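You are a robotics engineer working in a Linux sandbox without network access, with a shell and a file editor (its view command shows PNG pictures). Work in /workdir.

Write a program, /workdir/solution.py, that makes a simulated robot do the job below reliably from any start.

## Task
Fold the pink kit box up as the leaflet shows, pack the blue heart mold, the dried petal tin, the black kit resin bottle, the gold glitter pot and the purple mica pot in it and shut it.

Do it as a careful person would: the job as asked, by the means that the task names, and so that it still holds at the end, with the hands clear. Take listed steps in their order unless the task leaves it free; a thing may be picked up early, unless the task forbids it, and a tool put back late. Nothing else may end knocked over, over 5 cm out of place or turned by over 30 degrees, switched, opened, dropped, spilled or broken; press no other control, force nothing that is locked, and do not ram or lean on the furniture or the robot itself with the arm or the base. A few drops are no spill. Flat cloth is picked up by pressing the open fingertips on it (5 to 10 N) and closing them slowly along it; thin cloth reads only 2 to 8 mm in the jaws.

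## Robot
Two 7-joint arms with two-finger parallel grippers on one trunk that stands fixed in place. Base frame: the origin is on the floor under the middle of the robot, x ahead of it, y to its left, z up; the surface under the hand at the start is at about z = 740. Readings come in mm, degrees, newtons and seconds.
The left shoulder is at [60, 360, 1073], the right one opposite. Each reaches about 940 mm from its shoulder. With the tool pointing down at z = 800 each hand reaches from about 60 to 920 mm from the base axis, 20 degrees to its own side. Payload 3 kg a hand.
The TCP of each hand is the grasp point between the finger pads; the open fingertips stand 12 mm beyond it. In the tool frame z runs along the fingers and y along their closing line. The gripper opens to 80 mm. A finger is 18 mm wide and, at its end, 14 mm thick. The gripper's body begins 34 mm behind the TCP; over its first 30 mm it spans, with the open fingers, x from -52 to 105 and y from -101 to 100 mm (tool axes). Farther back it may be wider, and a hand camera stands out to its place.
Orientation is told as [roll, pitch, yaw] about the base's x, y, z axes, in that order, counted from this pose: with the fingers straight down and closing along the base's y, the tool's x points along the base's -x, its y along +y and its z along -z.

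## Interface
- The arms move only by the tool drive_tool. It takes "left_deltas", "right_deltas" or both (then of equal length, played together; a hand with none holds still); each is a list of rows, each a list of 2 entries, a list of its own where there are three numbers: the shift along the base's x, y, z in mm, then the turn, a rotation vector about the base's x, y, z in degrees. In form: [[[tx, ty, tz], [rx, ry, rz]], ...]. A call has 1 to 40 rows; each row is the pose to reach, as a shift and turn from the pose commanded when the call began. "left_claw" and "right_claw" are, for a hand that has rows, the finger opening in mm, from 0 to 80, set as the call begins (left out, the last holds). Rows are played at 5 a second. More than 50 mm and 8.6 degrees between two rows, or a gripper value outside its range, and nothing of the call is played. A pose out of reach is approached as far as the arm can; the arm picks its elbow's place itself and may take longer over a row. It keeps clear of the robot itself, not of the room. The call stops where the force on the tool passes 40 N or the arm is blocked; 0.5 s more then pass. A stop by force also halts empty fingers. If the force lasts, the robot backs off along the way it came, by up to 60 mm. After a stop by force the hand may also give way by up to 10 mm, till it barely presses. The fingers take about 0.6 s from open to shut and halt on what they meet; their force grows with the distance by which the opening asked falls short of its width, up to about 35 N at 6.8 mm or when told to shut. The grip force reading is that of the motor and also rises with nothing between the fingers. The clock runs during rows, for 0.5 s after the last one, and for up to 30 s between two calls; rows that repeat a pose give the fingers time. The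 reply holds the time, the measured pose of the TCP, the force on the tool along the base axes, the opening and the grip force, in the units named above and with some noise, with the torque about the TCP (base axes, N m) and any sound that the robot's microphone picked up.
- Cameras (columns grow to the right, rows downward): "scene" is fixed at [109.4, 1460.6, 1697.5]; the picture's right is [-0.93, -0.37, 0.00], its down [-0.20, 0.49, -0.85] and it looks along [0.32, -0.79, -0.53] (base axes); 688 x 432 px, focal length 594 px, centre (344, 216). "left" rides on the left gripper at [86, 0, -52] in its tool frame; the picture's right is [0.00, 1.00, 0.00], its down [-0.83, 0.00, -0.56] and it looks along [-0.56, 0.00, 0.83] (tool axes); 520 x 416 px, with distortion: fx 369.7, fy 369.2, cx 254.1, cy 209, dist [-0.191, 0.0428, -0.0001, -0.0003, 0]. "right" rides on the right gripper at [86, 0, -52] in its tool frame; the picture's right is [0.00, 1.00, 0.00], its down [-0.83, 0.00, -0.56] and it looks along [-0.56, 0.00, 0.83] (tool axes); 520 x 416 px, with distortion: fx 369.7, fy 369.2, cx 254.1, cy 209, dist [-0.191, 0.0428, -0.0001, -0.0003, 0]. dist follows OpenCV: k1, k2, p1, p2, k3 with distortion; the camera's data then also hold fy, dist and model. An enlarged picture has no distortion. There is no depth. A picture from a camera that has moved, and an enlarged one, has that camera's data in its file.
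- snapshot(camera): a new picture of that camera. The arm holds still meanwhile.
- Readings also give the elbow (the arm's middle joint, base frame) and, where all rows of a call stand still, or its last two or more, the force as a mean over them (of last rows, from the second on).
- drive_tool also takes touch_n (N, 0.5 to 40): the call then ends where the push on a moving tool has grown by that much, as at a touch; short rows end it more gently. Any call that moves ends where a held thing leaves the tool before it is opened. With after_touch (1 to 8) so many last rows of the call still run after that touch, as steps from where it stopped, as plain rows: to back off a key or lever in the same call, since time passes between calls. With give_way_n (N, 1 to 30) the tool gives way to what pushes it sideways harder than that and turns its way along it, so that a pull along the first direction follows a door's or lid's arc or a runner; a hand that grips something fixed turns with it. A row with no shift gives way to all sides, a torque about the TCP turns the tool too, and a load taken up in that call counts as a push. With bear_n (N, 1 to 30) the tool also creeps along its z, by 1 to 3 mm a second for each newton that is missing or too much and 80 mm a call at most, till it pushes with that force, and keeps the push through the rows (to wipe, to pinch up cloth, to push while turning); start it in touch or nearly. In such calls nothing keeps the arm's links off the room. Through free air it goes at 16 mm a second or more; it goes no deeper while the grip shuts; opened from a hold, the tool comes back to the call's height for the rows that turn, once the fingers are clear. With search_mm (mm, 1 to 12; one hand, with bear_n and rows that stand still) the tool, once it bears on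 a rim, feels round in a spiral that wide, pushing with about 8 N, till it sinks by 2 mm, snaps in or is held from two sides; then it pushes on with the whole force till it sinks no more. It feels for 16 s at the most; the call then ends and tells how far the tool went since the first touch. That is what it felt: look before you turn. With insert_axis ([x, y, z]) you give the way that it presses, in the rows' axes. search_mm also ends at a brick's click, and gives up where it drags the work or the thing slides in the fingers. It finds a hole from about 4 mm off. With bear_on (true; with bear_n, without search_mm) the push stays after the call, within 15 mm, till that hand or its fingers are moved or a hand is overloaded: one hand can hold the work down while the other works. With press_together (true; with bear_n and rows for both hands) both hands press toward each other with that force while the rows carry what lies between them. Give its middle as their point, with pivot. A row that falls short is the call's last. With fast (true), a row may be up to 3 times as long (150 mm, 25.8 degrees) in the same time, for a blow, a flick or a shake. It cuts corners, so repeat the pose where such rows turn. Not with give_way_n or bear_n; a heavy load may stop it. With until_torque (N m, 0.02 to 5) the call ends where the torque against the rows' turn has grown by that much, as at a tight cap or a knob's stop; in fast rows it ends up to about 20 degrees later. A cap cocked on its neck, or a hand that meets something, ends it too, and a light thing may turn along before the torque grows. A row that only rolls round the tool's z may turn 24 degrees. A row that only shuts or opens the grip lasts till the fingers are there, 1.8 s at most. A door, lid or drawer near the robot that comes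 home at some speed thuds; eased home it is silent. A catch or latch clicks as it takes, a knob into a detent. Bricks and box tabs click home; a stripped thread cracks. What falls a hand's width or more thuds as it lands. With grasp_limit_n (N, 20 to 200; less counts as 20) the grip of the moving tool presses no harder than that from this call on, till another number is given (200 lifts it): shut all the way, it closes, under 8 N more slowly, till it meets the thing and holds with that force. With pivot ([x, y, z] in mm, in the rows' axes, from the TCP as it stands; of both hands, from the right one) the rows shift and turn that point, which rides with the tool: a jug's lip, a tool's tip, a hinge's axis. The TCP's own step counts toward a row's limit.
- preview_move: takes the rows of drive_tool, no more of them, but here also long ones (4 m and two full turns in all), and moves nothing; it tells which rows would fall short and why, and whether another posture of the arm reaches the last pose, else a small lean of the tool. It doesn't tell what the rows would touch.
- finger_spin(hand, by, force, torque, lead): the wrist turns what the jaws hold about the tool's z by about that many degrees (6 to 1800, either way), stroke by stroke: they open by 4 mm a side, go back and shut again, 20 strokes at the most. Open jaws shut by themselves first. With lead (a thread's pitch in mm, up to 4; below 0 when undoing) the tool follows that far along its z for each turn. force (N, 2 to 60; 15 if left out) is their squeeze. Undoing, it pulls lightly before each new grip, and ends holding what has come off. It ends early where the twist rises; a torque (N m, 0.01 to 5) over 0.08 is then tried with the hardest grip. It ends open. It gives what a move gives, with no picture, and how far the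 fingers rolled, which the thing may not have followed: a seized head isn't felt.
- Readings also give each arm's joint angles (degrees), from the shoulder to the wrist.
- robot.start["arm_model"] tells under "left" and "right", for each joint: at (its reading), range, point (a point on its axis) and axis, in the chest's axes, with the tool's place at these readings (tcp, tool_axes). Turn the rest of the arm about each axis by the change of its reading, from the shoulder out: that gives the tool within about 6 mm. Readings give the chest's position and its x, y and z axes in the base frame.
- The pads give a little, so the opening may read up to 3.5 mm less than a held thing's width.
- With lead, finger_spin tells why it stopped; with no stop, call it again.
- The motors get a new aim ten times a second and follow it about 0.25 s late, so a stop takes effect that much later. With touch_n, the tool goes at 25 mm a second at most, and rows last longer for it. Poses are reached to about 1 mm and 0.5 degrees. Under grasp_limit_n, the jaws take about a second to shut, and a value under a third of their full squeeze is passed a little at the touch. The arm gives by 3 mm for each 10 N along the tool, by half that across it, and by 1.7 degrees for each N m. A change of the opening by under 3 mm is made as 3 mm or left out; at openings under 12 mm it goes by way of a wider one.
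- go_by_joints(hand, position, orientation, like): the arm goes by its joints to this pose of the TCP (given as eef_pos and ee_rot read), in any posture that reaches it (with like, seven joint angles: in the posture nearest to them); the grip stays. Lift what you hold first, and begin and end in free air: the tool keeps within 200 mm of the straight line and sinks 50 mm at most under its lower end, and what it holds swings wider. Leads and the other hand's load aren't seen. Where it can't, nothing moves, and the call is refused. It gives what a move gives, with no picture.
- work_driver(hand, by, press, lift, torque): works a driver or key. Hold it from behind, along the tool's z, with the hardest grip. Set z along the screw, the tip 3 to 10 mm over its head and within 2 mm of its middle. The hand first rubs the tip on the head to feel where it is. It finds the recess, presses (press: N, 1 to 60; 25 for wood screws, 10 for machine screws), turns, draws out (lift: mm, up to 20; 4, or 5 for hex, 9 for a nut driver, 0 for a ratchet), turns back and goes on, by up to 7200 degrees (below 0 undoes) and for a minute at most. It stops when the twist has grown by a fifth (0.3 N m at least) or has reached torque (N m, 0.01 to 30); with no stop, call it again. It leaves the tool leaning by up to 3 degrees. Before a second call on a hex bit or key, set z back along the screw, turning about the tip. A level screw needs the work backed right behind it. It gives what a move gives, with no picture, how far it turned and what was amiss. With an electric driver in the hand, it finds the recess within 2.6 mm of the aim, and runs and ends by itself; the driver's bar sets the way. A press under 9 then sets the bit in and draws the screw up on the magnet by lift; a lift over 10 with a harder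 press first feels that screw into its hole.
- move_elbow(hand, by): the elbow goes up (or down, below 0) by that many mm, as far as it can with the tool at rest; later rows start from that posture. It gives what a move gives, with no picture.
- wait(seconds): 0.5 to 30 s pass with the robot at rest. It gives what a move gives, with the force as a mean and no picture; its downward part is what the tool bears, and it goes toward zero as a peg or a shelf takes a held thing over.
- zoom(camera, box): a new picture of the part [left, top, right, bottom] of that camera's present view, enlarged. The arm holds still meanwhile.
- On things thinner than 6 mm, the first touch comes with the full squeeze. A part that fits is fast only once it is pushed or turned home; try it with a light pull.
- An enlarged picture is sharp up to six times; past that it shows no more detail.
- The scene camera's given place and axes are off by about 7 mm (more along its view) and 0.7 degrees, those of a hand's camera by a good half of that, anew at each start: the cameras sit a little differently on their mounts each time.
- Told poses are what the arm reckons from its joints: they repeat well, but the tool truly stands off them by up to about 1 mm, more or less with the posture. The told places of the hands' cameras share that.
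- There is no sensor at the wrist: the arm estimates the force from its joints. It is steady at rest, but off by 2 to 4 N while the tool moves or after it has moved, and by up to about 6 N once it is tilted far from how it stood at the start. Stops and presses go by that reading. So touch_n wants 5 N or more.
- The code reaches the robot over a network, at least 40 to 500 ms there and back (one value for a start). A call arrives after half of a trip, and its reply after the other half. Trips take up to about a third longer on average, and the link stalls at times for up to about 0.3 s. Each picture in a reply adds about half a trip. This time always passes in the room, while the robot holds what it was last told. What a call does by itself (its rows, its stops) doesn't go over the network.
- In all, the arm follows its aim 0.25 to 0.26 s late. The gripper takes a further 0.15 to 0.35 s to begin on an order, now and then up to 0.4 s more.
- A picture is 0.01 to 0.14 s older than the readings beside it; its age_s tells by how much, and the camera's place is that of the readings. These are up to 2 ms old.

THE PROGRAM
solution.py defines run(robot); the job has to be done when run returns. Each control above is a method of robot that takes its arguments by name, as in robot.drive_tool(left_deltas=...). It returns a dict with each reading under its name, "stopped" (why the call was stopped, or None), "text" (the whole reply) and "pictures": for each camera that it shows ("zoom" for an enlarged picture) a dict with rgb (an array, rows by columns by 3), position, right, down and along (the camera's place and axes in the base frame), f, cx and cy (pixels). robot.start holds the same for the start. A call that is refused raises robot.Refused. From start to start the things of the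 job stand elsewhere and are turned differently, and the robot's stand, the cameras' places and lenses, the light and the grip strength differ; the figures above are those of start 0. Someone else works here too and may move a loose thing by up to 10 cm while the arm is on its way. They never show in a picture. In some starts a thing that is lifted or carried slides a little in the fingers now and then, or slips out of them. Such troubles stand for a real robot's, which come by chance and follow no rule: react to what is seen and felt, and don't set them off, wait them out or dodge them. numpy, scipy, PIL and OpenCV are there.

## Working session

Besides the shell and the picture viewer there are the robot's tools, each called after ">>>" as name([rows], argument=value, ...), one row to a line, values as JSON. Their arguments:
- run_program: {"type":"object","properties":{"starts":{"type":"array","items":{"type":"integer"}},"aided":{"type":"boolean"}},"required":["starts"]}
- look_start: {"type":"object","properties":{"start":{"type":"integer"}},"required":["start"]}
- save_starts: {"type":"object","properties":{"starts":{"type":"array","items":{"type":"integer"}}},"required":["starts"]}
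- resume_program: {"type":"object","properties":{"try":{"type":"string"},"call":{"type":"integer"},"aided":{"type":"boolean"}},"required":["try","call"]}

Start 0 reads:
time_s: 0.0
left_eef_pos: [648.0, 240.2, 1079.9]
left_ee_rot: [0.0, 0.0, 0.0]
left_wrist_force: [0.0, 0.0, 0.0]
left_torque: [0.0, 0.0, 0.0]
left_width: 79.9
left_gripper_force: 0.0
left_joint angles: [6.8, 8.7, 5.0, 106.2, -0.8, 65.2, 12.0]
left_elbow: [187.0, 338.0, 1373.0]
right_eef_pos: [591.1, -275.5, 1007.9]
right_ee_rot: [0.0, 0.0, 0.0]
right_wrist_force: [0.0, 0.0, 0.0]
right_torque: [0.0, 0.0, 0.0]
right_width: 79.9
right_gripper_force: 0.1
right_joint angles: [5.6, 2.4, 3.5, 125.4, -0.2, 52.2, 9.2]
right_elbow: [154.9, -346.1, 1385.1]
chest position: [0.0, 0.0, 1073.0]
chest axes: [[1.0, 0.0, 0.0], [0.0, 1.0, 0.0], [0.0, 0.0, 1.0]]
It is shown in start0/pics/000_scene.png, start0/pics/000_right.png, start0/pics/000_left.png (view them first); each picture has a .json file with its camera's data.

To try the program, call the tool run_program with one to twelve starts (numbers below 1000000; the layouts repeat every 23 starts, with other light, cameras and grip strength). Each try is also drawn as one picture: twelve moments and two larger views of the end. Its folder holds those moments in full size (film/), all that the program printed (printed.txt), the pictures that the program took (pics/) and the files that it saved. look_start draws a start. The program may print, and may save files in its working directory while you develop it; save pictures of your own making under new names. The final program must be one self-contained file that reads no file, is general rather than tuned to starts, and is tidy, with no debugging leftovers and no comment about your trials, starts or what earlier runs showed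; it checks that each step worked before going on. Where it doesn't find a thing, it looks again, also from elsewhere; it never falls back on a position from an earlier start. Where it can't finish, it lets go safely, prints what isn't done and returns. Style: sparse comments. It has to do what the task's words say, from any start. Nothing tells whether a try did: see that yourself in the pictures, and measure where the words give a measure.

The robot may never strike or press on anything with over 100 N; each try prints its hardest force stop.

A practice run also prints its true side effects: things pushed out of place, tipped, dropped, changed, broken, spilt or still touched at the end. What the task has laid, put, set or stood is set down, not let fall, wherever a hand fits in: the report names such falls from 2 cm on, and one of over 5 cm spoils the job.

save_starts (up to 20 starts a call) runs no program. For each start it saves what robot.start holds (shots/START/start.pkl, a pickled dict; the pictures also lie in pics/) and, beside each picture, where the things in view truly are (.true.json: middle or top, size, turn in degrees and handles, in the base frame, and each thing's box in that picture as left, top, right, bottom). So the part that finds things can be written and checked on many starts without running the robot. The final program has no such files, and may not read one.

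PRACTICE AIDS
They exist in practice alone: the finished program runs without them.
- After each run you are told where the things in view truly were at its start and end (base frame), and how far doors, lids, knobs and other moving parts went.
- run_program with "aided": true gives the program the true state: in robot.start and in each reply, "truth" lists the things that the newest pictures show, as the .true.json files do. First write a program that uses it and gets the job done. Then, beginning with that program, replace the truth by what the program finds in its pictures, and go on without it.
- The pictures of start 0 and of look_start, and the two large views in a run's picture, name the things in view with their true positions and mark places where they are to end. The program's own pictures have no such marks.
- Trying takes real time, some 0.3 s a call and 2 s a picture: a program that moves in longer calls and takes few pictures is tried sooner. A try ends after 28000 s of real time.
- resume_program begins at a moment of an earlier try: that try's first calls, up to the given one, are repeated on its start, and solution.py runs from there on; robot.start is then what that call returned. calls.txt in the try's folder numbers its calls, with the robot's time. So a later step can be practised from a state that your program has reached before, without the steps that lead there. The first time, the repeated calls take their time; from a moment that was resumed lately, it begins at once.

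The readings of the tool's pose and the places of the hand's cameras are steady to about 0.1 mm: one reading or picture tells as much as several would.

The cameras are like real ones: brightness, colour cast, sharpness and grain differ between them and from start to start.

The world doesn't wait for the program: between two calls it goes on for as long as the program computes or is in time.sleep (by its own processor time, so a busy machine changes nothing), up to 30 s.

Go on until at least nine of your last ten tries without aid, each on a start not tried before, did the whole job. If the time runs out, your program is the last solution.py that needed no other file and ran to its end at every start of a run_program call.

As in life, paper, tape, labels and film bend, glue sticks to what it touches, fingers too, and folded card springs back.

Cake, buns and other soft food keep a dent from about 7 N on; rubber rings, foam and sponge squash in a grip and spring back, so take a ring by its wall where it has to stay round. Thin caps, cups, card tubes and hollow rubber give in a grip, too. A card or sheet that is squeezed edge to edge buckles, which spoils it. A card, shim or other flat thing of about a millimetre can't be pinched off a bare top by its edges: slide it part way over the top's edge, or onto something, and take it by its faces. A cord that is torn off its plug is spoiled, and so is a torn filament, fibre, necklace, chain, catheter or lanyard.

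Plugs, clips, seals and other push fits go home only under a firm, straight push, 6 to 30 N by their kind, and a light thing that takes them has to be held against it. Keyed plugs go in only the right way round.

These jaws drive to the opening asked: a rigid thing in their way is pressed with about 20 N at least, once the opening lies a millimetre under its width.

```bash
cd /workdir; ls -laR . | head -50; cat start0/pics/*.json; nproc; free -g; python3 -c "import cv2, scipy, numpy; print(cv2.__version__, scipy.__version__, numpy.__version__)"; pip list 2>/dev/null
```

```text
.:
total 16
drwxr-xr-x  4 agent agent 4096 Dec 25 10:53 .
drwxr-xr-x 22 root  root  4096 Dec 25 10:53 ..
drwxr-xr-x  2 agent agent 4096 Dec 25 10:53 pics
drwxr-xr-x  3 agent agent 4096 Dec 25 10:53 start0

./pics:
total 8
drwxr-xr-x 2 agent agent 4096 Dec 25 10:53 .
drwxr-xr-x 4 agent agent 4096 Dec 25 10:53 ..

./start0:
total 12
drwxr-xr-x 3 agent agent 4096 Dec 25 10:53 .
drwxr-xr-x 4 agent agent 4096 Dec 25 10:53 ..
drwxr-xr-x 2 agent agent 4096 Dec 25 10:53 pics

./start0/pics:
total 1120
drwxr-xr-x 2 agent agent   4096 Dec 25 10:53 .
drwxr-xr-x 3 agent agent   4096 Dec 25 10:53 ..
-rw-r--r-- 1 agent agent    273 Jan  1  1970 000_left.json
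-rw-r--r-- 1 agent agent 305922 Jan  1  1970 000_left.png
-rw-r--r-- 1 agent agent    275 Jan  1  1970 000_right.json
-rw-r--r-- 1 agent agent 295476 Jan  1  1970 000_right.png
-rw-r--r-- 1 agent agent    198 Jan  1  1970 000_scene.json
-rw-r--r-- 1 agent agent 517010 Jan  1  1970 000_scene.png
{"position": [561.9, 239.8, 1131.4], "right": [-0.0009, 1.0, -0.002], "down": [0.8264, 0.0019, 0.5632], "along": [0.5632, -0.0011, -0.8264], "f": 369.7, "cx": 254.1, "cy": 209.0, "fy": 369.2, "dist": [-0.191, 0.0428, -0.0001, -0.0003, 0], "model": "radial", "age_s": 0.036}{"position": [505.4, -274.8, 1059.4], "right": [-0.0011, 1.0, -0.0012], "down": [0.8258, 0.0016, 0.5639], "along": [0.5639, -0.0004, -0.8258], "f": 369.7, "cx": 254.1, "cy": 209.0, "fy": 369.2, "dist": [-0.191, 0.0428, -0.0001, -0.0003, 0], "model": "radial", "age_s": 0.023}{"position": [109.4, 1460.6, 1697.5], "right": [-0.9286, -0.3712, 0.0], "down": [-0.1957, 0.4897, -0.8496], "along": [0.3154, -0.7889, -0.5274], "f": 593.5, "cx": 344.0, "cy": 216.0, "age_s": 0.043}2
               total        used        free      shared  buff/cache   available
Mem:               3           0           3           0           0           3
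Swap:              0           0           0
4.12.0 1.16.1 2.3.5
```

View /workdir/start0/pics/000_scene.png

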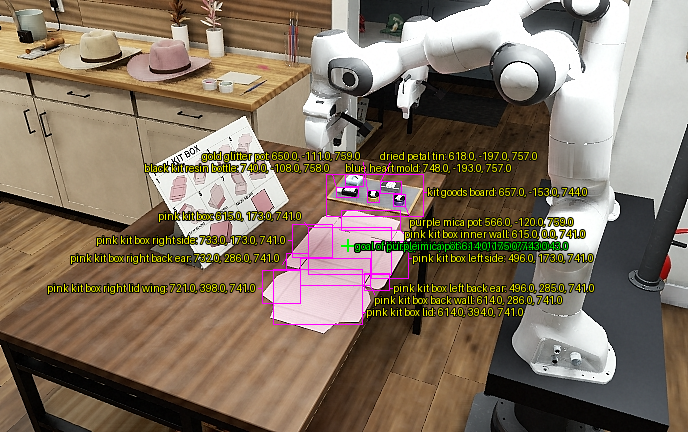

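View /workdir/start0/pics/000_right.png

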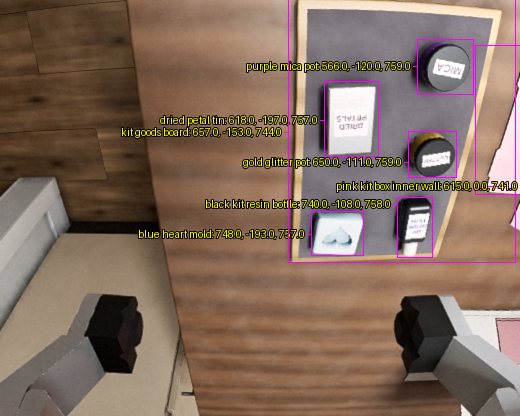

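View /workdir/start0/pics/000_left.png

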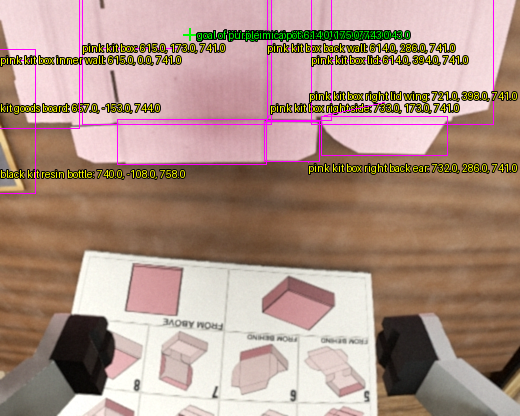

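>>> save_starts(starts=[0,1,2,3,4,5,6,7,8,9,10,11,12,13,14,15,16,17,18,19])

```text
shots/0: start.pkl, pics/000_scene.true.json, pics/000_right.true.json, pics/000_left.true.json
shots/1: start.pkl, pics/000_scene.true.json, pics/000_right.true.json, pics/000_left.true.json
shots/2: start.pkl, pics/000_scene.true.json, pics/000_right.true.json, pics/000_left.true.json
shots/3: start.pkl, pics/000_scene.true.json, pics/000_right.true.json, pics/000_left.true.json
shots/4: start.pkl, pics/000_scene.true.json, pics/000_right.true.json, pics/000_left.true.json
shots/5: start.pkl, pics/000_scene.true.json, pics/000_right.true.json, pics/000_left.true.json
shots/6: start.pkl, pics/000_scene.true.json, pics/000_right.true.json, pics/000_left.true.json
shots/7: start.pkl, pics/000_scene.true.json, pics/000_right.true.json, pics/000_left.true.json
shots/8: start.pkl, pics/000_scene.true.json, pics/000_right.true.json, pics/000_left.true.json
shots/9: start.pkl, pics/000_scene.true.json, pics/000_right.true.json, pics/000_left.true.json
shots/10: start.pkl, pics/000_scene.true.json, pics/000_right.true.json, pics/000_left.true.json
shots/11: start.pkl, pics/000_scene.true.json, pics/000_right.true.json, pics/000_left.true.json
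shots/12: start.pkl, pics/000_scene.true.json, pics/000_right.true.json, pics/000_left.true.json
shots/13: start.pkl, pics/000_scene.true.json, pics/000_right.true.json, pics/000_left.true.json
shots/14: start.pkl, pics/000_scene.true.json, pics/000_right.true.json, pics/000_left.true.json
shots/15: start.pkl, pics/000_scene.true.json, pics/000_right.true.json, pics/000_left.true.json
shots/16: start.pkl, pics/000_scene.true.json, pics/000_right.true.json, pics/000_left.true.json
shots/17: start.pkl, pics/000_scene.true.json, pics/000_right.true.json, pics/000_left.true.json
shots/18: start.pkl, pics/000_scene.true.json, pics/000_right.true.json, pics/000_left.true.json
shots/19: start.pkl, pics/000_scene.true.json, pics/000_right.true.json, pics/000_left.true.json
```

```bash
cd /workdir; ls -R shots/0; cat shots/0/pics/*.true.json
```

```text
shots/0:
pics
start.pkl

shots/0/pics:
000_left.json
000_left.png
000_left.true.json
000_right.json
000_right.png
000_right.true.json
000_scene.json
000_scene.png
000_scene.true.json
{"time_s": 0.0, "things": [{"name": "pink kit box", "centre": [615.0, 173.0, 741.0], "size": [183.0, 173.0, 3.0], "yaw": 0.0, "tilt": 0, "foot_top_z": [740.0, 743.0], "box": [82, -27, 271, 124]}, {"name": "blue heart mold", "centre": [748.0, -193.0, 757.0], "size": [48.0, 48.0, 18.0], "yaw": -93.0, "tilt": 0, "foot_top_z": [748.0, 766.0]}, {"name": "pink kit box inside", "top": [614.0, 175.0, 743.0], "size": [156.0, 136.0], "yaw": 0.0}, {"name": "dried petal tin", "centre": [618.0, -197.0, 757.0], "size": [40.0, 62.0, 18.0], "yaw": -85.0, "tilt": 0, "foot_top_z": [748.0, 766.0]}, {"name": "black kit resin bottle", "centre": [740.0, -108.0, 758.0], "size": [30.0, 72.0, 20.0], "yaw": -84.0, "tilt": 0, "foot_top_z": [748.0, 768.0], "box": [-28, 130, -6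, 186]}, {"name": "gold glitter pot", "centre": [650.0, -111.0, 759.0], "size": [40.0, 40.0, 22.0], "yaw": -78.0, "tilt": 0, "foot_top_z": [748.0, 770.0]}, {"name": "purple mica pot", "centre": [566.0, -120.0, 759.0], "size": [40.0, 40.0, 22.0], "yaw": -96.0, "tilt": 0, "foot_top_z": [748.0, 770.0]}, {"name": "kit goods board", "centre": [657.0, -153.0, 744.0], "size": [180.0, 280.0, 8.0], "yaw": -88.0, "tilt": 0, "foot_top_z": [740.0, 748.0], "box": [-29, 49, 35, 193]}, {"name": "pink kit box back wall", "centre": [614.0, 286.0, 741.0], "moves": "turns", "axis": [1.0, 0.0, 0.0], "pivot": [614.0, 260.0, 741.0], "now": -0.0, "shut_open": [90.0, 0.0], "box": [267, -27, 331, 120]}, {"name": "pink kit box right back ear", "centre": [732.0, 286.0, 741.0], "handles": [[728.0, 309.0, 741.0]], "moves": "turns", "axis": [1.0, 0.0, 0.0], "pivot": [733.0, 257.0, 741.0], "now": 0.0, "shut_open": [90.0, 0.0], "box": [264, 121, 319, 161]}, {"name": "pink kit box right side", "centre": [733.0, 173.0, 741.0], "moves": "turns", "axis": [0.0, -1.0, 0.0], "pivot": [706.0, 173.0, 741.0], "now": 0.0, "shut_open": [90.0, 0.0], "box": [117, 119, 266, 164]}, {"name": "pink kit box lid", "centre": [614.0, 394.0, 741.0], "moves": "turns", "axis": [1.0, 0.0, 0.0], "pivot": [614.0, 313.0, 741.0], "now": 0.0, "shut_open": [90.0, 0.0], "box": [311, -26, 493, 124]}, {"name": "pink kit box left back ear", "centre": [496.0, 285.0, 741.0], "handles": [[507.0, 308.0, 741.0]], "moves": "turns", "axis": [1.0, 0.0, 0.0], "pivot": [495.0, 256.0, 741.0], "now": 0.0, "shut_open": [90.0, 0.0]}, {"name": "pink kit box left side", "centre": [496.0, 173.0, 741.0], "moves": "turns", "axis": [0.0, 1.0, 0.0], "pivot": [523.0, 173.0, 741.0], "now": -0.0, "shut_open": [90.0, 0.0]}, {"name": "pink kit box right lid wing",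 "centre": [721.0, 398.0, 741.0], "handles": [[738.0, 410.0, 741.0]], "moves": "turns", "axis": [0.0, -1.0, 0.0], "pivot": [701.0, 395.0, 741.0], "now": 0.0, "shut_open": [90.0, 0.0], "box": [321, 116, 447, 155]}, {"name": "pink kit box inner wall", "centre": [615.0, 0.0, 741.0], "handles": [[615.0, -18.0, 741.0]], "moves": "turns", "axis": [-1.0, 0.0, 0.0], "pivot": [615.0, 27.0, 741.0], "now": -0.0, "shut_open": [90.0, 0.0], "box": [-21, -17, 79, 128]}]}{"time_s": 0.0, "things": [{"name": "pink kit box", "centre": [615.0, 173.0, 741.0], "size": [183.0, 173.0, 3.0], "yaw": 0.0, "tilt": 0, "foot_top_z": [740.0, 743.0]}, {"name": "blue heart mold", "centre": [748.0, -193.0, 757.0], "size": [48.0, 48.0, 18.0], "yaw": -93.0, "tilt": 0, "foot_top_z": [748.0, 766.0], "box": [311, 211, 363, 255]}, {"name": "pink kit box inside", "top": [614.0, 175.0, 743.0], "size": [156.0, 136.0], "yaw": 0.0}, {"name": "dried petal tin", "centre": [618.0, -197.0, 757.0], "size": [40.0, 62.0, 18.0], "yaw": -85.0, "tilt": 0, "foot_top_z": [748.0, 766.0], "box": [324, 81, 378, 156]}, {"name": "black kit resin bottle", "centre": [740.0, -108.0, 758.0], "size": [30.0, 72.0, 20.0], "yaw": -84.0, "tilt": 0, "foot_top_z": [748.0, 768.0], "box": [397, 197, 432, 257]}, {"name": "gold glitter pot", "centre": [650.0, -111.0, 759.0], "size": [40.0, 40.0, 22.0], "yaw": -78.0, "tilt": 0, "foot_top_z": [748.0, 770.0], "box": [408, 131, 456, 177]}, {"name": "purple mica pot", "centre": [566.0, -120.0, 759.0], "size": [40.0, 40.0, 22.0], "yaw": -96.0, "tilt": 0, "foot_top_z": [748.0, 770.0], "box": [417, 39, 473, 94]}, {"name": "kit goods board", "centre": [657.0, -153.0, 744.0], "size": [180.0, 280.0, 8.0], "yaw": -88.0, "tilt": 0, "foot_top_z": [740.0, 748.0], "box": [288, -9, 515, 262]}, {"name": "pink kit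 box back wall", "centre": [614.0, 286.0, 741.0], "moves": "turns", "axis": [1.0, 0.0, 0.0], "pivot": [614.0, 260.0, 741.0], "now": -0.0, "shut_open": [90.0, 0.0]}, {"name": "pink kit box right back ear", "centre": [732.0, 286.0, 741.0], "handles": [[728.0, 309.0, 741.0]], "moves": "turns", "axis": [1.0, 0.0, 0.0], "pivot": [733.0, 257.0, 741.0], "now": 0.0, "shut_open": [90.0, 0.0]}, {"name": "pink kit box right side", "centre": [733.0, 173.0, 741.0], "moves": "turns", "axis": [0.0, -1.0, 0.0], "pivot": [706.0, 173.0, 741.0], "now": 0.0, "shut_open": [90.0, 0.0]}, {"name": "pink kit box lid", "centre": [614.0, 394.0, 741.0], "moves": "turns", "axis": [1.0, 0.0, 0.0], "pivot": [614.0, 313.0, 741.0], "now": 0.0, "shut_open": [90.0, 0.0]}, {"name": "pink kit box left back ear", "centre": [496.0, 285.0, 741.0], "handles": [[507.0, 308.0, 741.0]], "moves": "turns", "axis": [1.0, 0.0, 0.0], "pivot": [495.0, 256.0, 741.0], "now": 0.0, "shut_open": [90.0, 0.0]}, {"name": "pink kit box left side", "centre": [496.0, 173.0, 741.0], "moves": "turns", "axis": [0.0, 1.0, 0.0], "pivot": [523.0, 173.0, 741.0], "now": -0.0, "shut_open": [90.0, 0.0]}, {"name": "pink kit box right lid wing", "centre": [721.0, 398.0, 741.0], "handles": [[738.0, 410.0, 741.0]], "moves": "turns", "axis": [0.0, -1.0, 0.0], "pivot": [701.0, 395.0, 741.0], "now": 0.0, "shut_open": [90.0, 0.0]}, {"name": "pink kit box inner wall", "centre": [615.0, 0.0, 741.0], "handles": [[615.0, -18.0, 741.0]], "moves": "turns", "axis": [-1.0, 0.0, 0.0], "pivot": [615.0, 27.0, 741.0], "now": -0.0, "shut_open": [90.0, 0.0], "box": [475, 45, 536, 194]}]}{"time_s": 0.0, "things": [{"name": "pink kit box", "centre": [615.0, 173.0, 741.0], "size": [183.0, 173.0, 3.0], "yaw": 0.0, "tilt": 0, "foot_top_z": [740.0, 743.0], "box": [308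, 227, 391, 274]}, {"name": "blue heart mold", "centre": [748.0, -193.0, 757.0], "size": [48.0, 48.0, 18.0], "yaw": -93.0, "tilt": 0, "foot_top_z": [748.0, 766.0], "box": [345, 174, 363, 186]}, {"name": "pink kit box inside", "top": [614.0, 175.0, 743.0], "size": [156.0, 136.0], "yaw": 0.0}, {"name": "dried petal tin", "centre": [618.0, -197.0, 757.0], "size": [40.0, 62.0, 18.0], "yaw": -85.0, "tilt": 0, "foot_top_z": [748.0, 766.0], "box": [380, 181, 401, 193]}, {"name": "black kit resin bottle", "centre": [740.0, -108.0, 758.0], "size": [30.0, 72.0, 20.0], "yaw": -84.0, "tilt": 0, "foot_top_z": [748.0, 768.0], "box": [336, 187, 358, 197]}, {"name": "gold glitter pot", "centre": [650.0, -111.0, 759.0], "size": [40.0, 40.0, 22.0], "yaw": -78.0, "tilt": 0, "foot_top_z": [748.0, 770.0], "box": [367, 190, 379, 202]}, {"name": "purple mica pot", "centre": [566.0, -120.0, 759.0], "size": [40.0, 40.0, 22.0], "yaw": -96.0, "tilt": 0, "foot_top_z": [748.0, 770.0], "box": [393, 194, 405, 206]}, {"name": "kit goods board", "centre": [657.0, -153.0, 744.0], "size": [180.0, 280.0, 8.0], "yaw": -88.0, "tilt": 0, "foot_top_z": [740.0, 748.0], "box": [326, 174, 423, 216]}, {"name": "pink kit box back wall", "centre": [614.0, 286.0, 741.0], "moves": "turns", "axis": [1.0, 0.0, 0.0], "pivot": [614.0, 260.0, 741.0], "now": -0.0, "shut_open": [90.0, 0.0], "box": [300, 258, 370, 285]}, {"name": "pink kit box right back ear", "centre": [732.0, 286.0, 741.0], "handles": [[728.0, 309.0, 741.0]], "moves": "turns", "axis": [1.0, 0.0, 0.0], "pivot": [733.0, 257.0, 741.0], "now": 0.0, "shut_open": [90.0, 0.0], "box": [286, 253, 308, 269]}, {"name": "pink kit box right side", "centre": [733.0, 173.0, 741.0], "moves": "turns", "axis": [0.0, -1.0, 0.0], "pivot": [706.0, 173.0, 741.0], "now": 0.0, "shut_open":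 [90.0, 0.0], "box": [292, 224, 332, 257]}, {"name": "pink kit box lid", "centre": [614.0, 394.0, 741.0], "moves": "turns", "axis": [1.0, 0.0, 0.0], "pivot": [614.0, 313.0, 741.0], "now": 0.0, "shut_open": [90.0, 0.0], "box": [273, 269, 362, 324]}, {"name": "pink kit box left back ear", "centre": [496.0, 285.0, 741.0], "handles": [[507.0, 308.0, 741.0]], "moves": "turns", "axis": [1.0, 0.0, 0.0], "pivot": [495.0, 256.0, 741.0], "now": 0.0, "shut_open": [90.0, 0.0], "box": [364, 273, 389, 290]}, {"name": "pink kit box left side", "centre": [496.0, 173.0, 741.0], "moves": "turns", "axis": [0.0, 1.0, 0.0], "pivot": [523.0, 173.0, 741.0], "now": -0.0, "shut_open": [90.0, 0.0], "box": [371, 241, 408, 278]}, {"name": "pink kit box right lid wing", "centre": [721.0, 398.0, 741.0], "handles": [[738.0, 410.0, 741.0]], "moves": "turns", "axis": [0.0, -1.0, 0.0], "pivot": [701.0, 395.0, 741.0], "now": 0.0, "shut_open": [90.0, 0.0], "box": [262, 270, 300, 303]}, {"name": "pink kit box inner wall", "centre": [615.0, 0.0, 741.0], "handles": [[615.0, -18.0, 741.0]], "moves": "turns", "axis": [-1.0, 0.0, 0.0], "pivot": [615.0, 27.0, 741.0], "now": -0.0, "shut_open": [90.0, 0.0], "box": [341, 210, 400, 230]}]}
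```

```bash
cd /workdir; cat > t1.py <<'E'
import pickle, json, glob, numpy as np
from PIL import Image
s=pickle.load(open('shots/0/start.pkl','rb'))
for k,v in s.items():
    if k=='pictures':
        print({c:{kk:(vv.shape if hasattr(vv,'shape') else vv) for kk,vv in p.items()} for c,p in v.items()})
    else: print(k,':',v)
for i in range(20):
    t=json.load(open(f'shots/{i}/pics/000_scene.true.json'))['things']
    s=pickle.load(open(f'shots/{i}/start.pkl','rb'))
    print(i, s['left_eef_pos'], s['right_eef_pos'], np.round(s['pictures']['scene']['position']))
    for th in t:
        if 'size' in th: print('    ',th['name'],th.get('centre',th.get('top')),th['size'],th['yaw'])
for cam in ['scene']:
  for part in range(2):
    ims=[Image.open(f'shots/{i}/pics/000_{cam}.png') for i in range(part*9,part*9+9)]
    W,H=ims[0].size
    M=Image.new('RGB',(W*3,H*3))
    for i,im in enumerate(ims): M.paste(im,((i%3)*W,(i//3)*H))
    M.save(f'pics/m_{cam}{part}.png')
E
python3 t1.py
```

```text
stopped : None
text : time_s: 0.0
left_eef_pos: [648.0, 240.2, 1079.9]
left_ee_rot: [0.0, 0.0, 0.0]
left_wrist_force: [0.0, 0.0, 0.0]
left_torque: [0.0, 0.0, 0.0]
left_width: 79.9
left_gripper_force: 0.0
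left_joint angles: [6.8, 8.7, 5.0, 106.2, -0.8, 65.2, 12.0]
left_elbow: [187.0, 338.0, 1373.0]
right_eef_pos: [591.1, -275.5, 1007.9]
right_ee_rot: [0.0, 0.0, 0.0]
right_wrist_force: [0.0, 0.0, 0.0]
right_torque: [0.0, 0.0, 0.0]
right_width: 79.9
right_gripper_force: 0.1
right_joint angles: [5.6, 2.4, 3.5, 125.4, -0.2, 52.2, 9.2]
right_elbow: [154.9, -346.1, 1385.1]
chest position: [0.0, 0.0, 1073.0]
chest axes: [[1.0, 0.0, 0.0], [0.0, 1.0, 0.0], [0.0, 0.0, 1.0]]
time_s : 0.0
left_eef_pos : [648.0, 240.2, 1079.9]
left_ee_rot : [0.0, 0.0, 0.0]
left_wrist_force : [0.0, 0.0, 0.0]
left_torque : [0.0, 0.0, 0.0]
left_width : 79.9
left_gripper_force : 0.0
left_joint angles : [6.8, 8.7, 5.0, 106.2, -0.8, 65.2, 12.0]
left_elbow : [187.0, 338.0, 1373.0]
right_eef_pos : [591.1, -275.5, 1007.9]
right_ee_rot : [0.0, 0.0, 0.0]
right_wrist_force : [0.0, 0.0, 0.0]
right_torque : [0.0, 0.0, 0.0]
right_width : 79.9
right_gripper_force : 0.1
right_joint angles : [5.6, 2.4, 3.5, 125.4, -0.2, 52.2, 9.2]
right_elbow : [154.9, -346.1, 1385.1]
chest position : [0.0, 0.0, 1073.0]
chest axes : [[1.0, 0.0, 0.0], [0.0, 1.0, 0.0], [0.0, 0.0, 1.0]]
{'scene': {'position': (3,), 'right': (3,), 'down': (3,), 'along': (3,), 'f': 593.5, 'cx': 344.0, 'cy': 216.0, 'age_s': 0.043, 'rgb': (432, 688, 3)}, 'right': {'position': (3,), 'right': (3,), 'down': (3,), 'along': (3,), 'f': 369.7, 'cx': 254.1, 'cy': 209.0, 'fy': 369.2, 'dist': (5,), 'model': 'radial', 'age_s': 0.023, 'rgb': (416, 520, 3)}, 'left': {'position': (3,), 'right': (3,), 'down': (3,), 'along': (3,), 'f': 369.7, 'cx': 254.1, 'cy': 209.0, 'fy': 369.2, 'dist': (5,), 'model': 'radial', 'age_s': 0.036, 'rgb': (416, 520, 3)}}
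arm_model : {'left': {'at': [6.81, 8.67, 4.96, 106.15, -0.78, 65.24, 12.03], 'range': [[-164.0, 164.0], [-99.0, 99.0], [-164.0, 164.0], [6.0, 174.0], [-164.0, 164.0], [-33.0, 179.0], [-209.0, 119.0]], 'point': [[60.0, 360.0, 0.0], [60.0, 360.0, 0.0], [107.3, 354.4, 312.4], [187.1, 337.6, 300.0], [562.1, 258.7, 213.9], [562.1, 258.7, 213.9], [648.1, 240.3, 106.9]], 'axis': [[0.0, 0.0, -1.0], [0.1186, 0.9929, 0.0], [-0.1497, 0.0179, -0.9886], [0.203, 0.9791, -0.013], [-0.8878, 0.1897, 0.4193], [0.2086, 0.978, -0.0007], [0.0006, 0.0006, 1.0]], 'slides': [False, False, False, False, False, False, False], 'tcp': [648.1, 240.2, 6.9], 'tool_axes': [[-1.0, 0.0002, 0.0006], [0.0002, 1.0, -0.0006], [-0.0006, -0.0006, -1.0]]}, 'right': {'at': [5.56, 2.44, 3.51, 125.39, -0.19, 52.15, 9.19], 'range': [[-164.0, 164.0], [-99.0, 99.0], [-164.0, 164.0], [6.0, 174.0], [-164.0, 164.0], [-33.0, 179.0], [-209.0, 119.0]], 'point': [[60.0, -360.0, 0.0], [60.0, -360.0, 0.0], [73.4, -358.7, 315.7], [154.8, -345.7, 312.2], [504.2, -289.5, 141.9], [504.2, -289.5, 141.9], [591.1, -275.5, 34.9]], 'axis': [[0.0, 0.0, 1.0], [-0.0969, 0.9953, 0.0], [0.0424, 0.0041, 0.9991], [-0.1576, 0.9875, 0.0026], [0.7798, 0.126, -0.6133], [-0.1596, 0.9872, -0.0001], [0.0004, 0.0, -1.0]], 'slides': [False, False, False, False, False, False, False], 'tcp': [591.2, -275.5, -65.1], 'tool_axes': [[-1.0, 0.0001, -0.0004], [0.0001, 1.0, 0.0], [0.0004, 0.0, -1.0]]}}
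0 [648.0, 240.2, 1079.9] [591.1, -275.5, 1007.9] [ 109. 1461. 1698.]
     pink kit box [615.0, 173.0, 741.0] [183.0, 173.0, 3.0] 0.0
     blue heart mold [748.0, -193.0, 757.0] [48.0, 48.0, 18.0] -93.0
     pink kit box inside [614.0, 175.0, 743.0] [156.0, 136.0] 0.0
     dried petal tin [618.0, -197.0, 757.0] [40.0, 62.0, 18.0] -85.0
     black kit resin bottle [740.0, -108.0, 758.0] [30.0, 72.0, 20.0] -84.0
     gold glitter pot [650.0, -111.0, 759.0] [40.0, 40.0, 22.0] -78.0
     purple mica pot [566.0, -120.0, 759.0] [40.0, 40.0, 22.0] -96.0
     kit goods board [657.0, -153.0, 744.0] [180.0, 280.0, 8.0] -88.0
1 [639.5, 196.7, 1071.8] [593.2, -203.6, 988.1] [ 128.  770. 1400.]
     pink kit box [666.0, 219.0, 741.0] [183.0, 173.0, 3.0] -22.0
     blue heart mold [776.0, -189.0, 757.0] [48.0, 48.0, 18.0] -96.0
     pink kit box inside [667.0, 221.0, 743.0] [156.0, 136.0] -22.0
     dried petal tin [646.0, -187.0, 757.0] [40.0, 62.0, 18.0] -88.0
     black kit resin bottle [772.0, -104.0, 758.0] [30.0, 72.0, 20.0] -87.0
     gold glitter pot [682.0, -102.0, 759.0] [40.0, 40.0, 22.0] -81.0
     purple mica pot [597.0, -107.0, 759.0] [40.0, 40.0, 22.0] -99.0
     kit goods board [687.0, -145.0, 744.0] [180.0, 280.0, 8.0] -91.0
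2 [499.0, 179.5, 1041.9] [558.4, -231.9, 1050.8] [ 358. 1075. 1640.]
     pink kit box [679.0, 169.0, 741.0] [183.0, 173.0, 3.0] 17.0
     blue heart mold [778.0, -195.0, 757.0] [48.0, 48.0, 18.0] -102.0
     pink kit box inside [679.0, 171.0, 743.0] [156.0, 136.0] 17.0
     dried petal tin [649.0, -179.0, 757.0] [40.0, 62.0, 18.0] -94.0
     black kit resin bottle [784.0, -111.0, 758.0] [30.0, 72.0, 20.0] -93.0
     gold glitter pot [694.0, -99.0, 759.0] [40.0, 40.0, 22.0] -87.0
     purple mica pot [609.0, -94.0, 759.0] [40.0, 40.0, 22.0] -105.0
     kit goods board [694.0, -141.0, 744.0] [180.0, 280.0, 8.0] -97.0
3 [617.6, 171.6, 1019.0] [512.8, -201.2, 1022.8] [ 183.  637. 1427.]
     pink kit box [605.0, 142.0, 741.0] [183.0, 173.0, 3.0] 5.0
     blue heart mold [798.0, -180.0, 757.0] [48.0, 48.0, 18.0] -86.0
     pink kit box inside [605.0, 144.0, 743.0] [156.0, 136.0] 5.0
     dried petal tin [670.0, -201.0, 757.0] [40.0, 62.0, 18.0] -78.0
     black kit resin bottle [779.0, -97.0, 758.0] [30.0, 72.0, 20.0] -77.0
     gold glitter pot [691.0, -112.0, 759.0] [40.0, 40.0, 22.0] -71.0
     purple mica pot [608.0, -132.0, 759.0] [40.0, 40.0, 22.0] -89.0
4 [521.2, 206.5, 985.5] [574.0, -329.8, 989.0] [-120.  778. 1692.]
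     pink kit box [676.0, 185.0, 741.0] [183.0, 173.0, 3.0] -9.0
     blue heart mold [780.0, -215.0, 757.0] [48.0, 48.0, 18.0] -106.0
     pink kit box inside [676.0, 187.0, 743.0] [156.0, 136.0] -9.0
     dried petal tin [652.0, -191.0, 757.0] [40.0, 62.0, 18.0] -98.0
     black kit resin bottle [791.0, -130.0, 758.0] [30.0, 72.0, 20.0] -97.0
     gold glitter pot [703.0, -114.0, 759.0] [40.0, 40.0, 22.0] -91.0
     purple mica pot [618.0, -104.0, 759.0] [40.0, 40.0, 22.0] -109.0
     kit goods board [700.0, -156.0, 744.0] [180.0, 280.0, 8.0] -101.0
5 [523.1, 169.5, 990.0] [558.0, -255.7, 1057.7] [ 456. 1158. 1598.]
     pink kit box [640.0, 183.0, 741.0] [183.0, 173.0, 3.0] -6.0
     blue heart mold [793.0, -162.0, 757.0] [48.0, 48.0, 18.0] -76.0
     pink kit box inside [640.0, 184.0, 743.0] [156.0, 136.0] -6.0
     dried petal tin [671.0, -206.0, 757.0] [40.0, 62.0, 18.0] -68.0
     black kit resin bottle [760.0, -84.0, 758.0] [30.0, 72.0, 20.0] -67.0
     gold glitter pot [675.0, -114.0, 759.0] [40.0, 40.0, 22.0] -61.0
     purple mica pot [597.0, -148.0, 759.0] [40.0, 40.0, 22.0] -79.0
6 [521.7, 185.7, 1067.7] [516.5, -229.5, 1017.4] [ 373.  653. 1586.]
     pink kit box [674.0, 184.0, 741.0] [183.0, 173.0, 3.0] 4.0
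     blue heart mold [799.0, -171.0, 757.0] [48.0, 48.0, 18.0] -84.0
     pink kit box inside [674.0, 186.0, 743.0] [156.0, 136.0] 4.0
     dried petal tin [671.0, -196.0, 757.0] [40.0, 62.0, 18.0] -76.0
     black kit resin bottle [778.0, -88.0, 758.0] [30.0, 72.0, 20.0] -75.0
     gold glitter pot [689.0, -105.0, 759.0] [40.0, 40.0, 22.0] -69.0
     purple mica pot [607.0, -128.0, 759.0] [40.0, 40.0, 22.0] -87.0
     kit goods board [702.0, -146.0, 744.0] [180.0, 280.0, 8.0] -79.0
7 [593.4, 195.8, 984.2] [613.7, -252.8, 1006.6] [  48. 1059. 1544.]
     pink kit box [624.0, 202.0, 741.0] [183.0, 173.0, 3.0] 15.0
     blue heart mold [760.0, -177.0, 757.0] [48.0, 48.0, 18.0] -88.0
     pink kit box inside [624.0, 204.0, 743.0] [156.0, 136.0] 15.0
     dried petal tin [631.0, -192.0, 757.0] [40.0, 62.0, 18.0] -80.0
     black kit resin bottle [745.0, -93.0, 758.0] [30.0, 72.0, 20.0] -79.0
     gold glitter pot [656.0, -104.0, 759.0] [40.0, 40.0, 22.0] -73.0
     purple mica pot [572.0, -119.0, 759.0] [40.0, 40.0, 22.0] -91.0
     kit goods board [665.0, -145.0, 744.0] [180.0, 280.0, 8.0] -83.0
8 [516.5, 221.8, 1076.6] [536.2, -223.8, 1044.9] [ 414.  892. 1387.]
     pink kit box [652.0, 160.0, 741.0] [183.0, 173.0, 3.0] -31.0
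     blue heart mold [786.0, -189.0, 757.0] [48.0, 48.0, 18.0] -89.0
     pink kit box inside [653.0, 162.0, 743.0] [156.0, 136.0] -31.0
     dried petal tin [657.0, -202.0, 757.0] [40.0, 62.0, 18.0] -81.0
     black kit resin bottle [772.0, -105.0, 758.0] [30.0, 72.0, 20.0] -80.0
     gold glitter pot [682.0, -114.0, 759.0] [40.0, 40.0, 22.0] -74.0
     purple mica pot [599.0, -129.0, 759.0] [40.0, 40.0, 22.0] -92.0
     kit goods board [692.0, -156.0, 744.0] [180.0, 280.0, 8.0] -84.0
9 [589.5, 197.3, 1012.7] [586.6, -203.1, 1066.0] [ 349.  824. 1388.]
     pink kit box [670.0, 193.0, 741.0] [183.0, 173.0, 3.0] 31.0
     blue heart mold [800.0, -147.0, 757.0] [48.0, 48.0, 18.0] -68.0
     pink kit box inside [669.0, 195.0, 743.0] [156.0, 136.0] 31.0
     dried petal tin [685.0, -206.0, 757.0] [40.0, 62.0, 18.0] -60.0
     black kit resin bottle [757.0, -74.0, 758.0] [30.0, 72.0, 20.0] -59.0
     gold glitter pot [677.0, -115.0, 759.0] [40.0, 40.0, 22.0] -53.0
     purple mica pot [604.0, -159.0, 759.0] [40.0, 40.0, 22.0] -71.0
10 [535.1, 201.8, 996.0] [459.0, -238.0, 990.5] [ 547. -694. 1815.]
     pink kit box [637.0, 213.0, 741.0] [183.0, 173.0, 3.0] 0.0
     blue heart mold [782.0, -201.0, 757.0] [48.0, 48.0, 18.0] -103.0
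     pink kit box inside [637.0, 215.0, 743.0] [156.0, 136.0] 0.0
     dried petal tin [654.0, -182.0, 757.0] [40.0, 62.0, 18.0] -95.0
     black kit resin bottle [790.0, -116.0, 758.0] [30.0, 72.0, 20.0] -94.0
     gold glitter pot [701.0, -103.0, 759.0] [40.0, 40.0, 22.0] -88.0
     purple mica pot [616.0, -97.0, 759.0] [40.0, 40.0, 22.0] -106.0
11 [606.1, 205.1, 1020.4] [580.9, -208.1, 1063.8] [  44.  608. 1457.]
     pink kit box [636.0, 217.0, 741.0] [183.0, 173.0, 3.0] 12.0
     blue heart mold [779.0, -188.0, 757.0] [48.0, 48.0, 18.0] -93.0
     pink kit box inside [636.0, 219.0, 743.0] [156.0, 136.0] 12.0
     dried petal tin [649.0, -194.0, 757.0] [40.0, 62.0, 18.0] -85.0
     black kit resin bottle [771.0, -103.0, 758.0] [30.0, 72.0, 20.0] -84.0
     gold glitter pot [681.0, -107.0, 759.0] [40.0, 40.0, 22.0] -78.0
     purple mica pot [596.0, -117.0, 759.0] [40.0, 40.0, 22.0] -96.0
12 [591.6, 231.8, 1075.6] [580.0, -196.3, 1032.4] [ 194.  801. 1395.]
     pink kit box [617.0, 198.0, 741.0] [183.0, 173.0, 3.0] -15.0
     blue heart mold [748.0, -191.0, 757.0] [48.0, 48.0, 18.0] -96.0
     pink kit box inside [618.0, 200.0, 743.0] [156.0, 136.0] -15.0
     dried petal tin [618.0, -190.0, 757.0] [40.0, 62.0, 18.0] -88.0
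     black kit resin bottle [744.0, -106.0, 758.0] [30.0, 72.0, 20.0] -87.0
     gold glitter pot [654.0, -105.0, 759.0] [40.0, 40.0, 22.0] -81.0
     purple mica pot [569.0, -110.0, 759.0] [40.0, 40.0, 22.0] -99.0
     kit goods board [659.0, -147.0, 744.0] [180.0, 280.0, 8.0] -91.0
13 [555.9, 214.8, 977.6] [485.2, -240.8, 1062.6] [ 142.  584. 1492.]
     pink kit box [593.0, 173.0, 741.0] [183.0, 173.0, 3.0] 4.0
     blue heart mold [779.0, -196.0, 757.0] [48.0, 48.0, 18.0] -93.0
     pink kit box inside [593.0, 175.0, 743.0] [156.0, 136.0] 4.0
     dried petal tin [649.0, -200.0, 757.0] [40.0, 62.0, 18.0] -85.0
     black kit resin bottle [772.0, -111.0, 758.0] [30.0, 72.0, 20.0] -84.0
     gold glitter pot [682.0, -114.0, 759.0] [40.0, 40.0, 22.0] -78.0
     purple mica pot [597.0, -123.0, 759.0] [40.0, 40.0, 22.0] -96.0
14 [500.0, 185.1, 1075.5] [496.0, -240.9, 1006.3] [  95.  570. 1449.]
     pink kit box [649.0, 187.0, 741.0] [183.0, 173.0, 3.0] 24.0
     blue heart mold [779.0, -207.0, 757.0] [48.0, 48.0, 18.0] -107.0
     pink kit box inside [648.0, 189.0, 743.0] [156.0, 136.0] 24.0
     dried petal tin [652.0, -180.0, 757.0] [40.0, 62.0, 18.0] -99.0
     black kit resin bottle [792.0, -123.0, 758.0] [30.0, 72.0, 20.0] -98.0
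     gold glitter pot [704.0, -104.0, 759.0] [40.0, 40.0, 22.0] -92.0
     purple mica pot [620.0, -92.0, 759.0] [40.0, 40.0, 22.0] -110.0
     kit goods board [700.0, -146.0, 744.0] [180.0, 280.0, 8.0] -102.0
15 [572.0, 161.9, 990.4] [474.2, -211.2, 975.8] [-282. 1086. 1873.]
     pink kit box [708.0, 176.0, 741.0] [183.0, 173.0, 3.0] 5.0
     blue heart mold [757.0, -206.0, 757.0] [48.0, 48.0, 18.0] -105.0
     pink kit box inside [708.0, 178.0, 743.0] [156.0, 136.0] 5.0
     dried petal tin [628.0, -184.0, 757.0] [40.0, 62.0, 18.0] -97.0
     black kit resin bottle [766.0, -121.0, 758.0] [30.0, 72.0, 20.0] -96.0
     gold glitter pot [677.0, -106.0, 759.0] [40.0, 40.0, 22.0] -90.0
     purple mica pot [592.0, -98.0, 759.0] [40.0, 40.0, 22.0] -108.0
     kit goods board [675.0, -148.0, 744.0] [180.0, 280.0, 8.0] -100.0
16 [523.4, 198.8, 1026.3] [492.3, -279.7, 976.3] [ 226. -227. 1635.]
     pink kit box [609.0, 185.0, 741.0] [183.0, 173.0, 3.0] 7.0
     blue heart mold [736.0, -196.0, 757.0] [48.0, 48.0, 18.0] -101.0
     pink kit box inside [609.0, 187.0, 743.0] [156.0, 136.0] 7.0
     dried petal tin [607.0, -182.0, 757.0] [40.0, 62.0, 18.0] -93.0
     black kit resin bottle [740.0, -111.0, 758.0] [30.0, 72.0, 20.0] -92.0
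     gold glitter pot [651.0, -101.0, 759.0] [40.0, 40.0, 22.0] -86.0
     purple mica pot [566.0, -98.0, 759.0] [40.0, 40.0, 22.0] -104.0
     kit goods board [651.0, -144.0, 744.0] [180.0, 280.0, 8.0] -96.0
17 [619.9, 216.7, 1063.5] [528.7, -248.7, 1011.6] [  49.  918. 1718.]
     pink kit box [624.0, 202.0, 741.0] [183.0, 173.0, 3.0] -7.0
     blue heart mold [769.0, -185.0, 757.0] [48.0, 48.0, 18.0] -95.0
     pink kit box inside [625.0, 203.0, 743.0] [156.0, 136.0] -7.0
     dried petal tin [639.0, -184.0, 757.0] [40.0, 62.0, 18.0] -87.0
     black kit resin bottle [764.0, -100.0, 758.0] [30.0, 72.0, 20.0] -86.0
     gold glitter pot [674.0, -99.0, 759.0] [40.0, 40.0, 22.0] -80.0
     purple mica pot [589.0, -105.0, 759.0] [40.0, 40.0, 22.0] -98.0
     kit goods board [679.0, -141.0, 744.0] [180.0, 280.0, 8.0] -90.0
18 [597.3, 237.6, 1036.1] [536.9, -227.4, 992.9] [  26. 1040. 1523.]
     pink kit box [655.0, 206.0, 741.0] [183.0, 173.0, 3.0] 9.0
     blue heart mold [765.0, -210.0, 757.0] [48.0, 48.0, 18.0] -106.0
     pink kit box inside [654.0, 208.0, 743.0] [156.0, 136.0] 9.0
     dried petal tin [637.0, -185.0, 757.0] [40.0, 62.0, 18.0] -98.0
     black kit resin bottle [776.0, -126.0, 758.0] [30.0, 72.0, 20.0] -97.0
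     gold glitter pot [687.0, -109.0, 759.0] [40.0, 40.0, 22.0] -91.0
     purple mica pot [603.0, -98.0, 759.0] [40.0, 40.0, 22.0] -109.0
     kit goods board [684.0, -151.0, 744.0] [180.0, 280.0, 8.0] -101.0
19 [541.3, 217.1, 1029.1] [541.4, -194.8, 981.6] [ 101.  957. 1708.]
     pink kit box [628.0, 176.0, 741.0] [183.0, 173.0, 3.0] 35.0
     blue heart mold [774.0, -175.0, 757.0] [48.0, 48.0, 18.0] -82.0
     pink kit box inside [628.0, 178.0, 743.0] [156.0, 136.0] 35.0
     dried petal tin [647.0, -203.0, 757.0] [40.0, 62.0, 18.0] -74.0
     black kit resin bottle [750.0, -93.0, 758.0] [30.0, 72.0, 20.0] -73.0
     gold glitter pot [662.0, -113.0, 759.0] [40.0, 40.0, 22.0] -67.0
     purple mica pot [581.0, -137.0, 759.0] [40.0, 40.0, 22.0] -85.0
     kit goods board [676.0, -153.0, 744.0] [180.0, 280.0, 8.0] -77.0
```

View /workdir/pics/m_scene0.png

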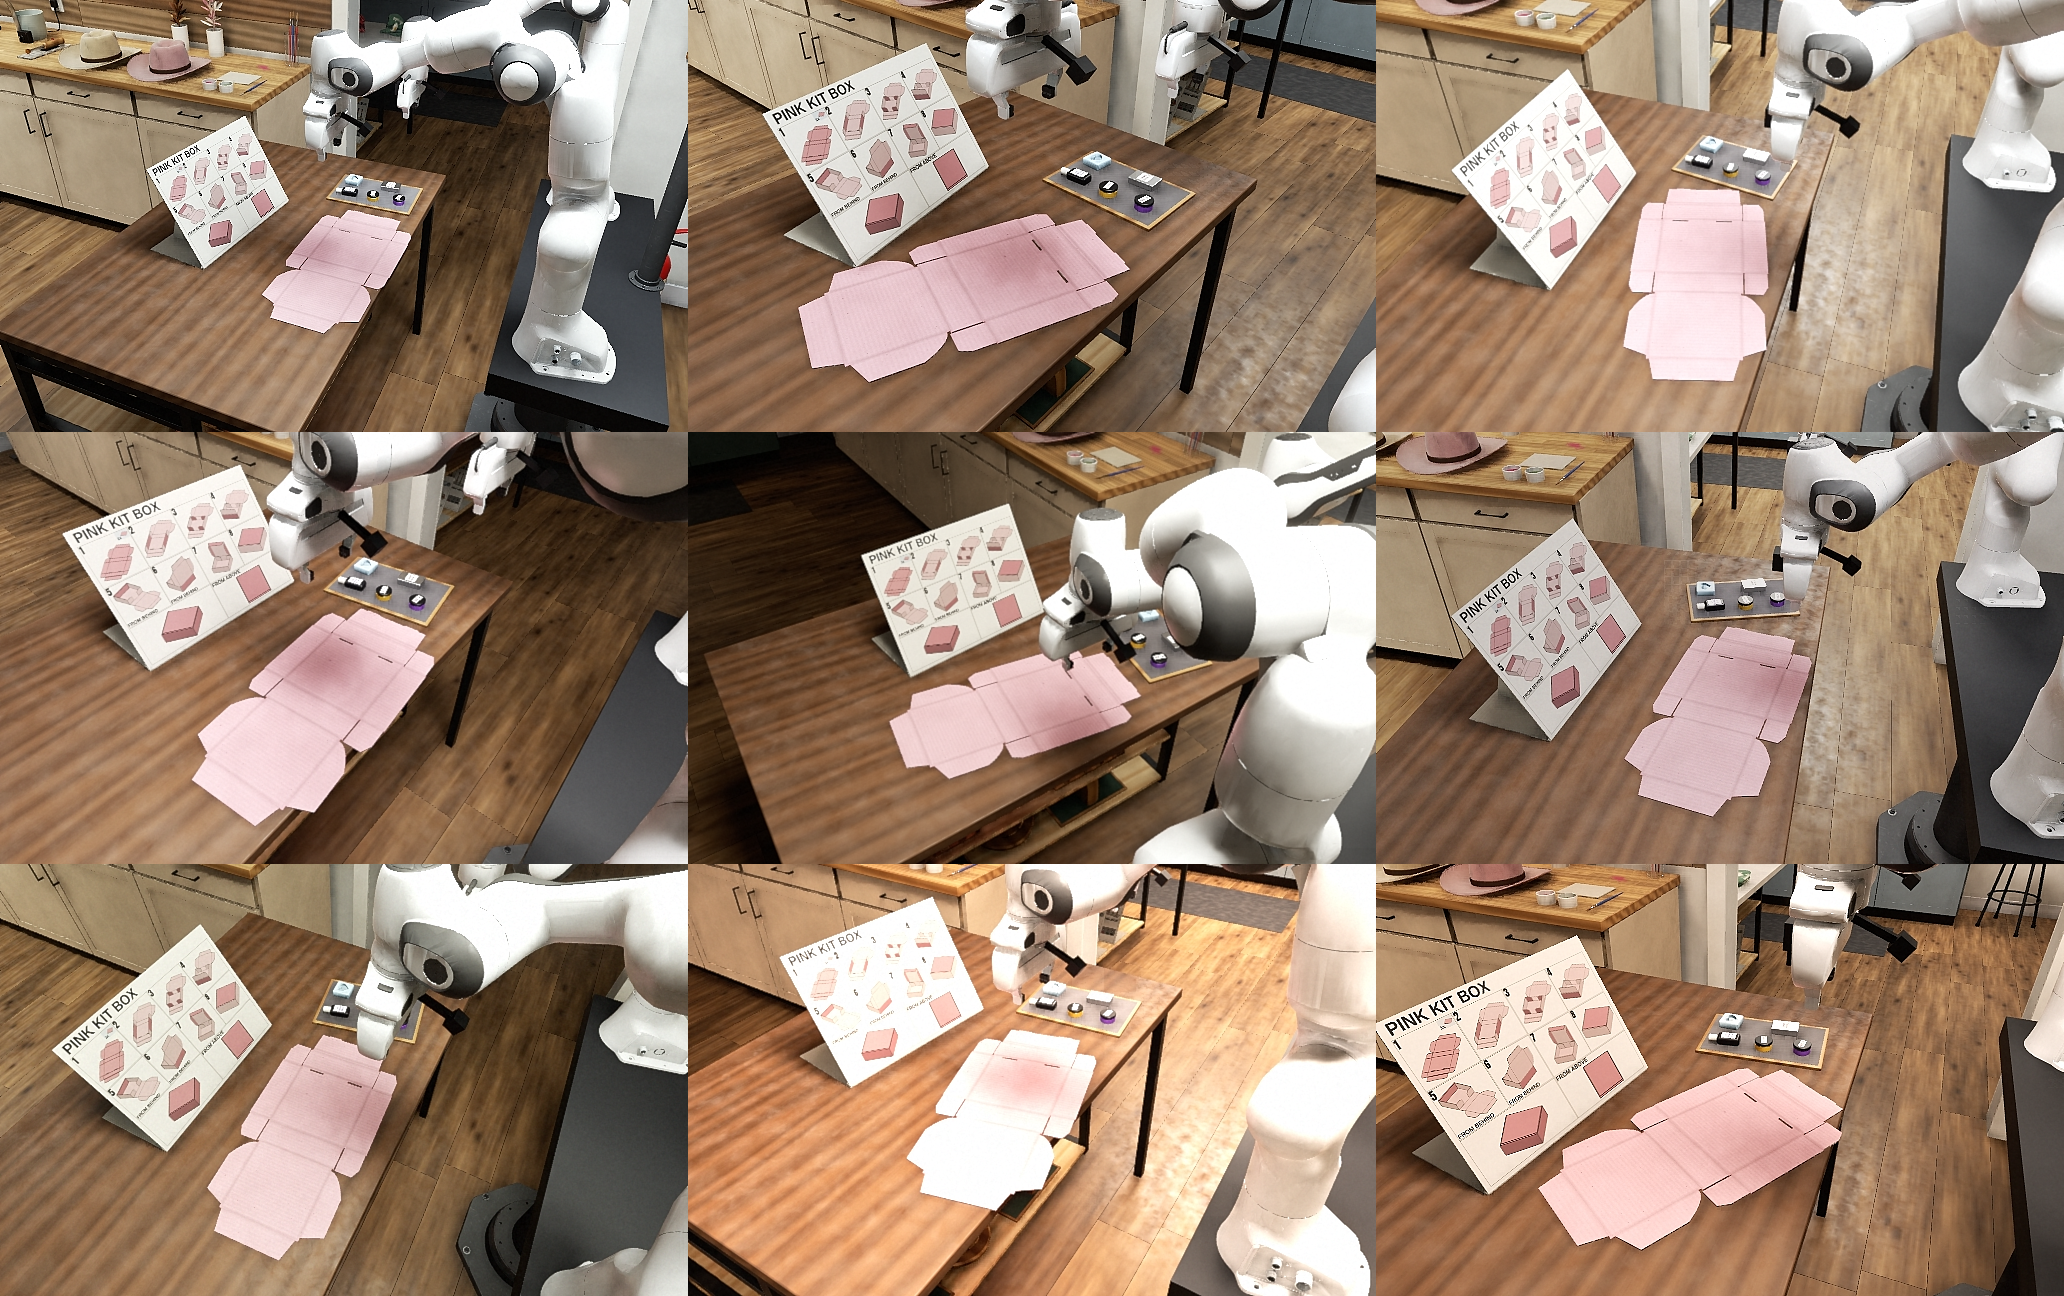

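```bash
cd /workdir; cat > solution.py <<'E'
import numpy as np
from PIL import Image
def run(robot):
    for t in robot.start.get('truth',[]): print(t)
    r=robot.zoom(camera='scene', box=[70,40,300,265])
    r=robot.zoom(camera='scene', box=[70,70,190,170])
    r=robot.zoom(camera='scene', box=[160,40,280,140])
    r=robot.zoom(camera='scene', box=[110,130,230,230])
    r=robot.zoom(camera='scene', box=[190,90,310,200])
    r=robot.zoom(camera='scene', box=[220,200,450,360])
    r=robot.zoom(camera='scene', box=[100,240,300,390])
    print(r['text'])
    print({k:v for k,v in r['pictures']['zoom'].items() if k!='rgb'}, r['pictures']['zoom']['rgb'].shape)
    print(r.keys())
    print(dir(robot))
E
```

```text
(no output)
```

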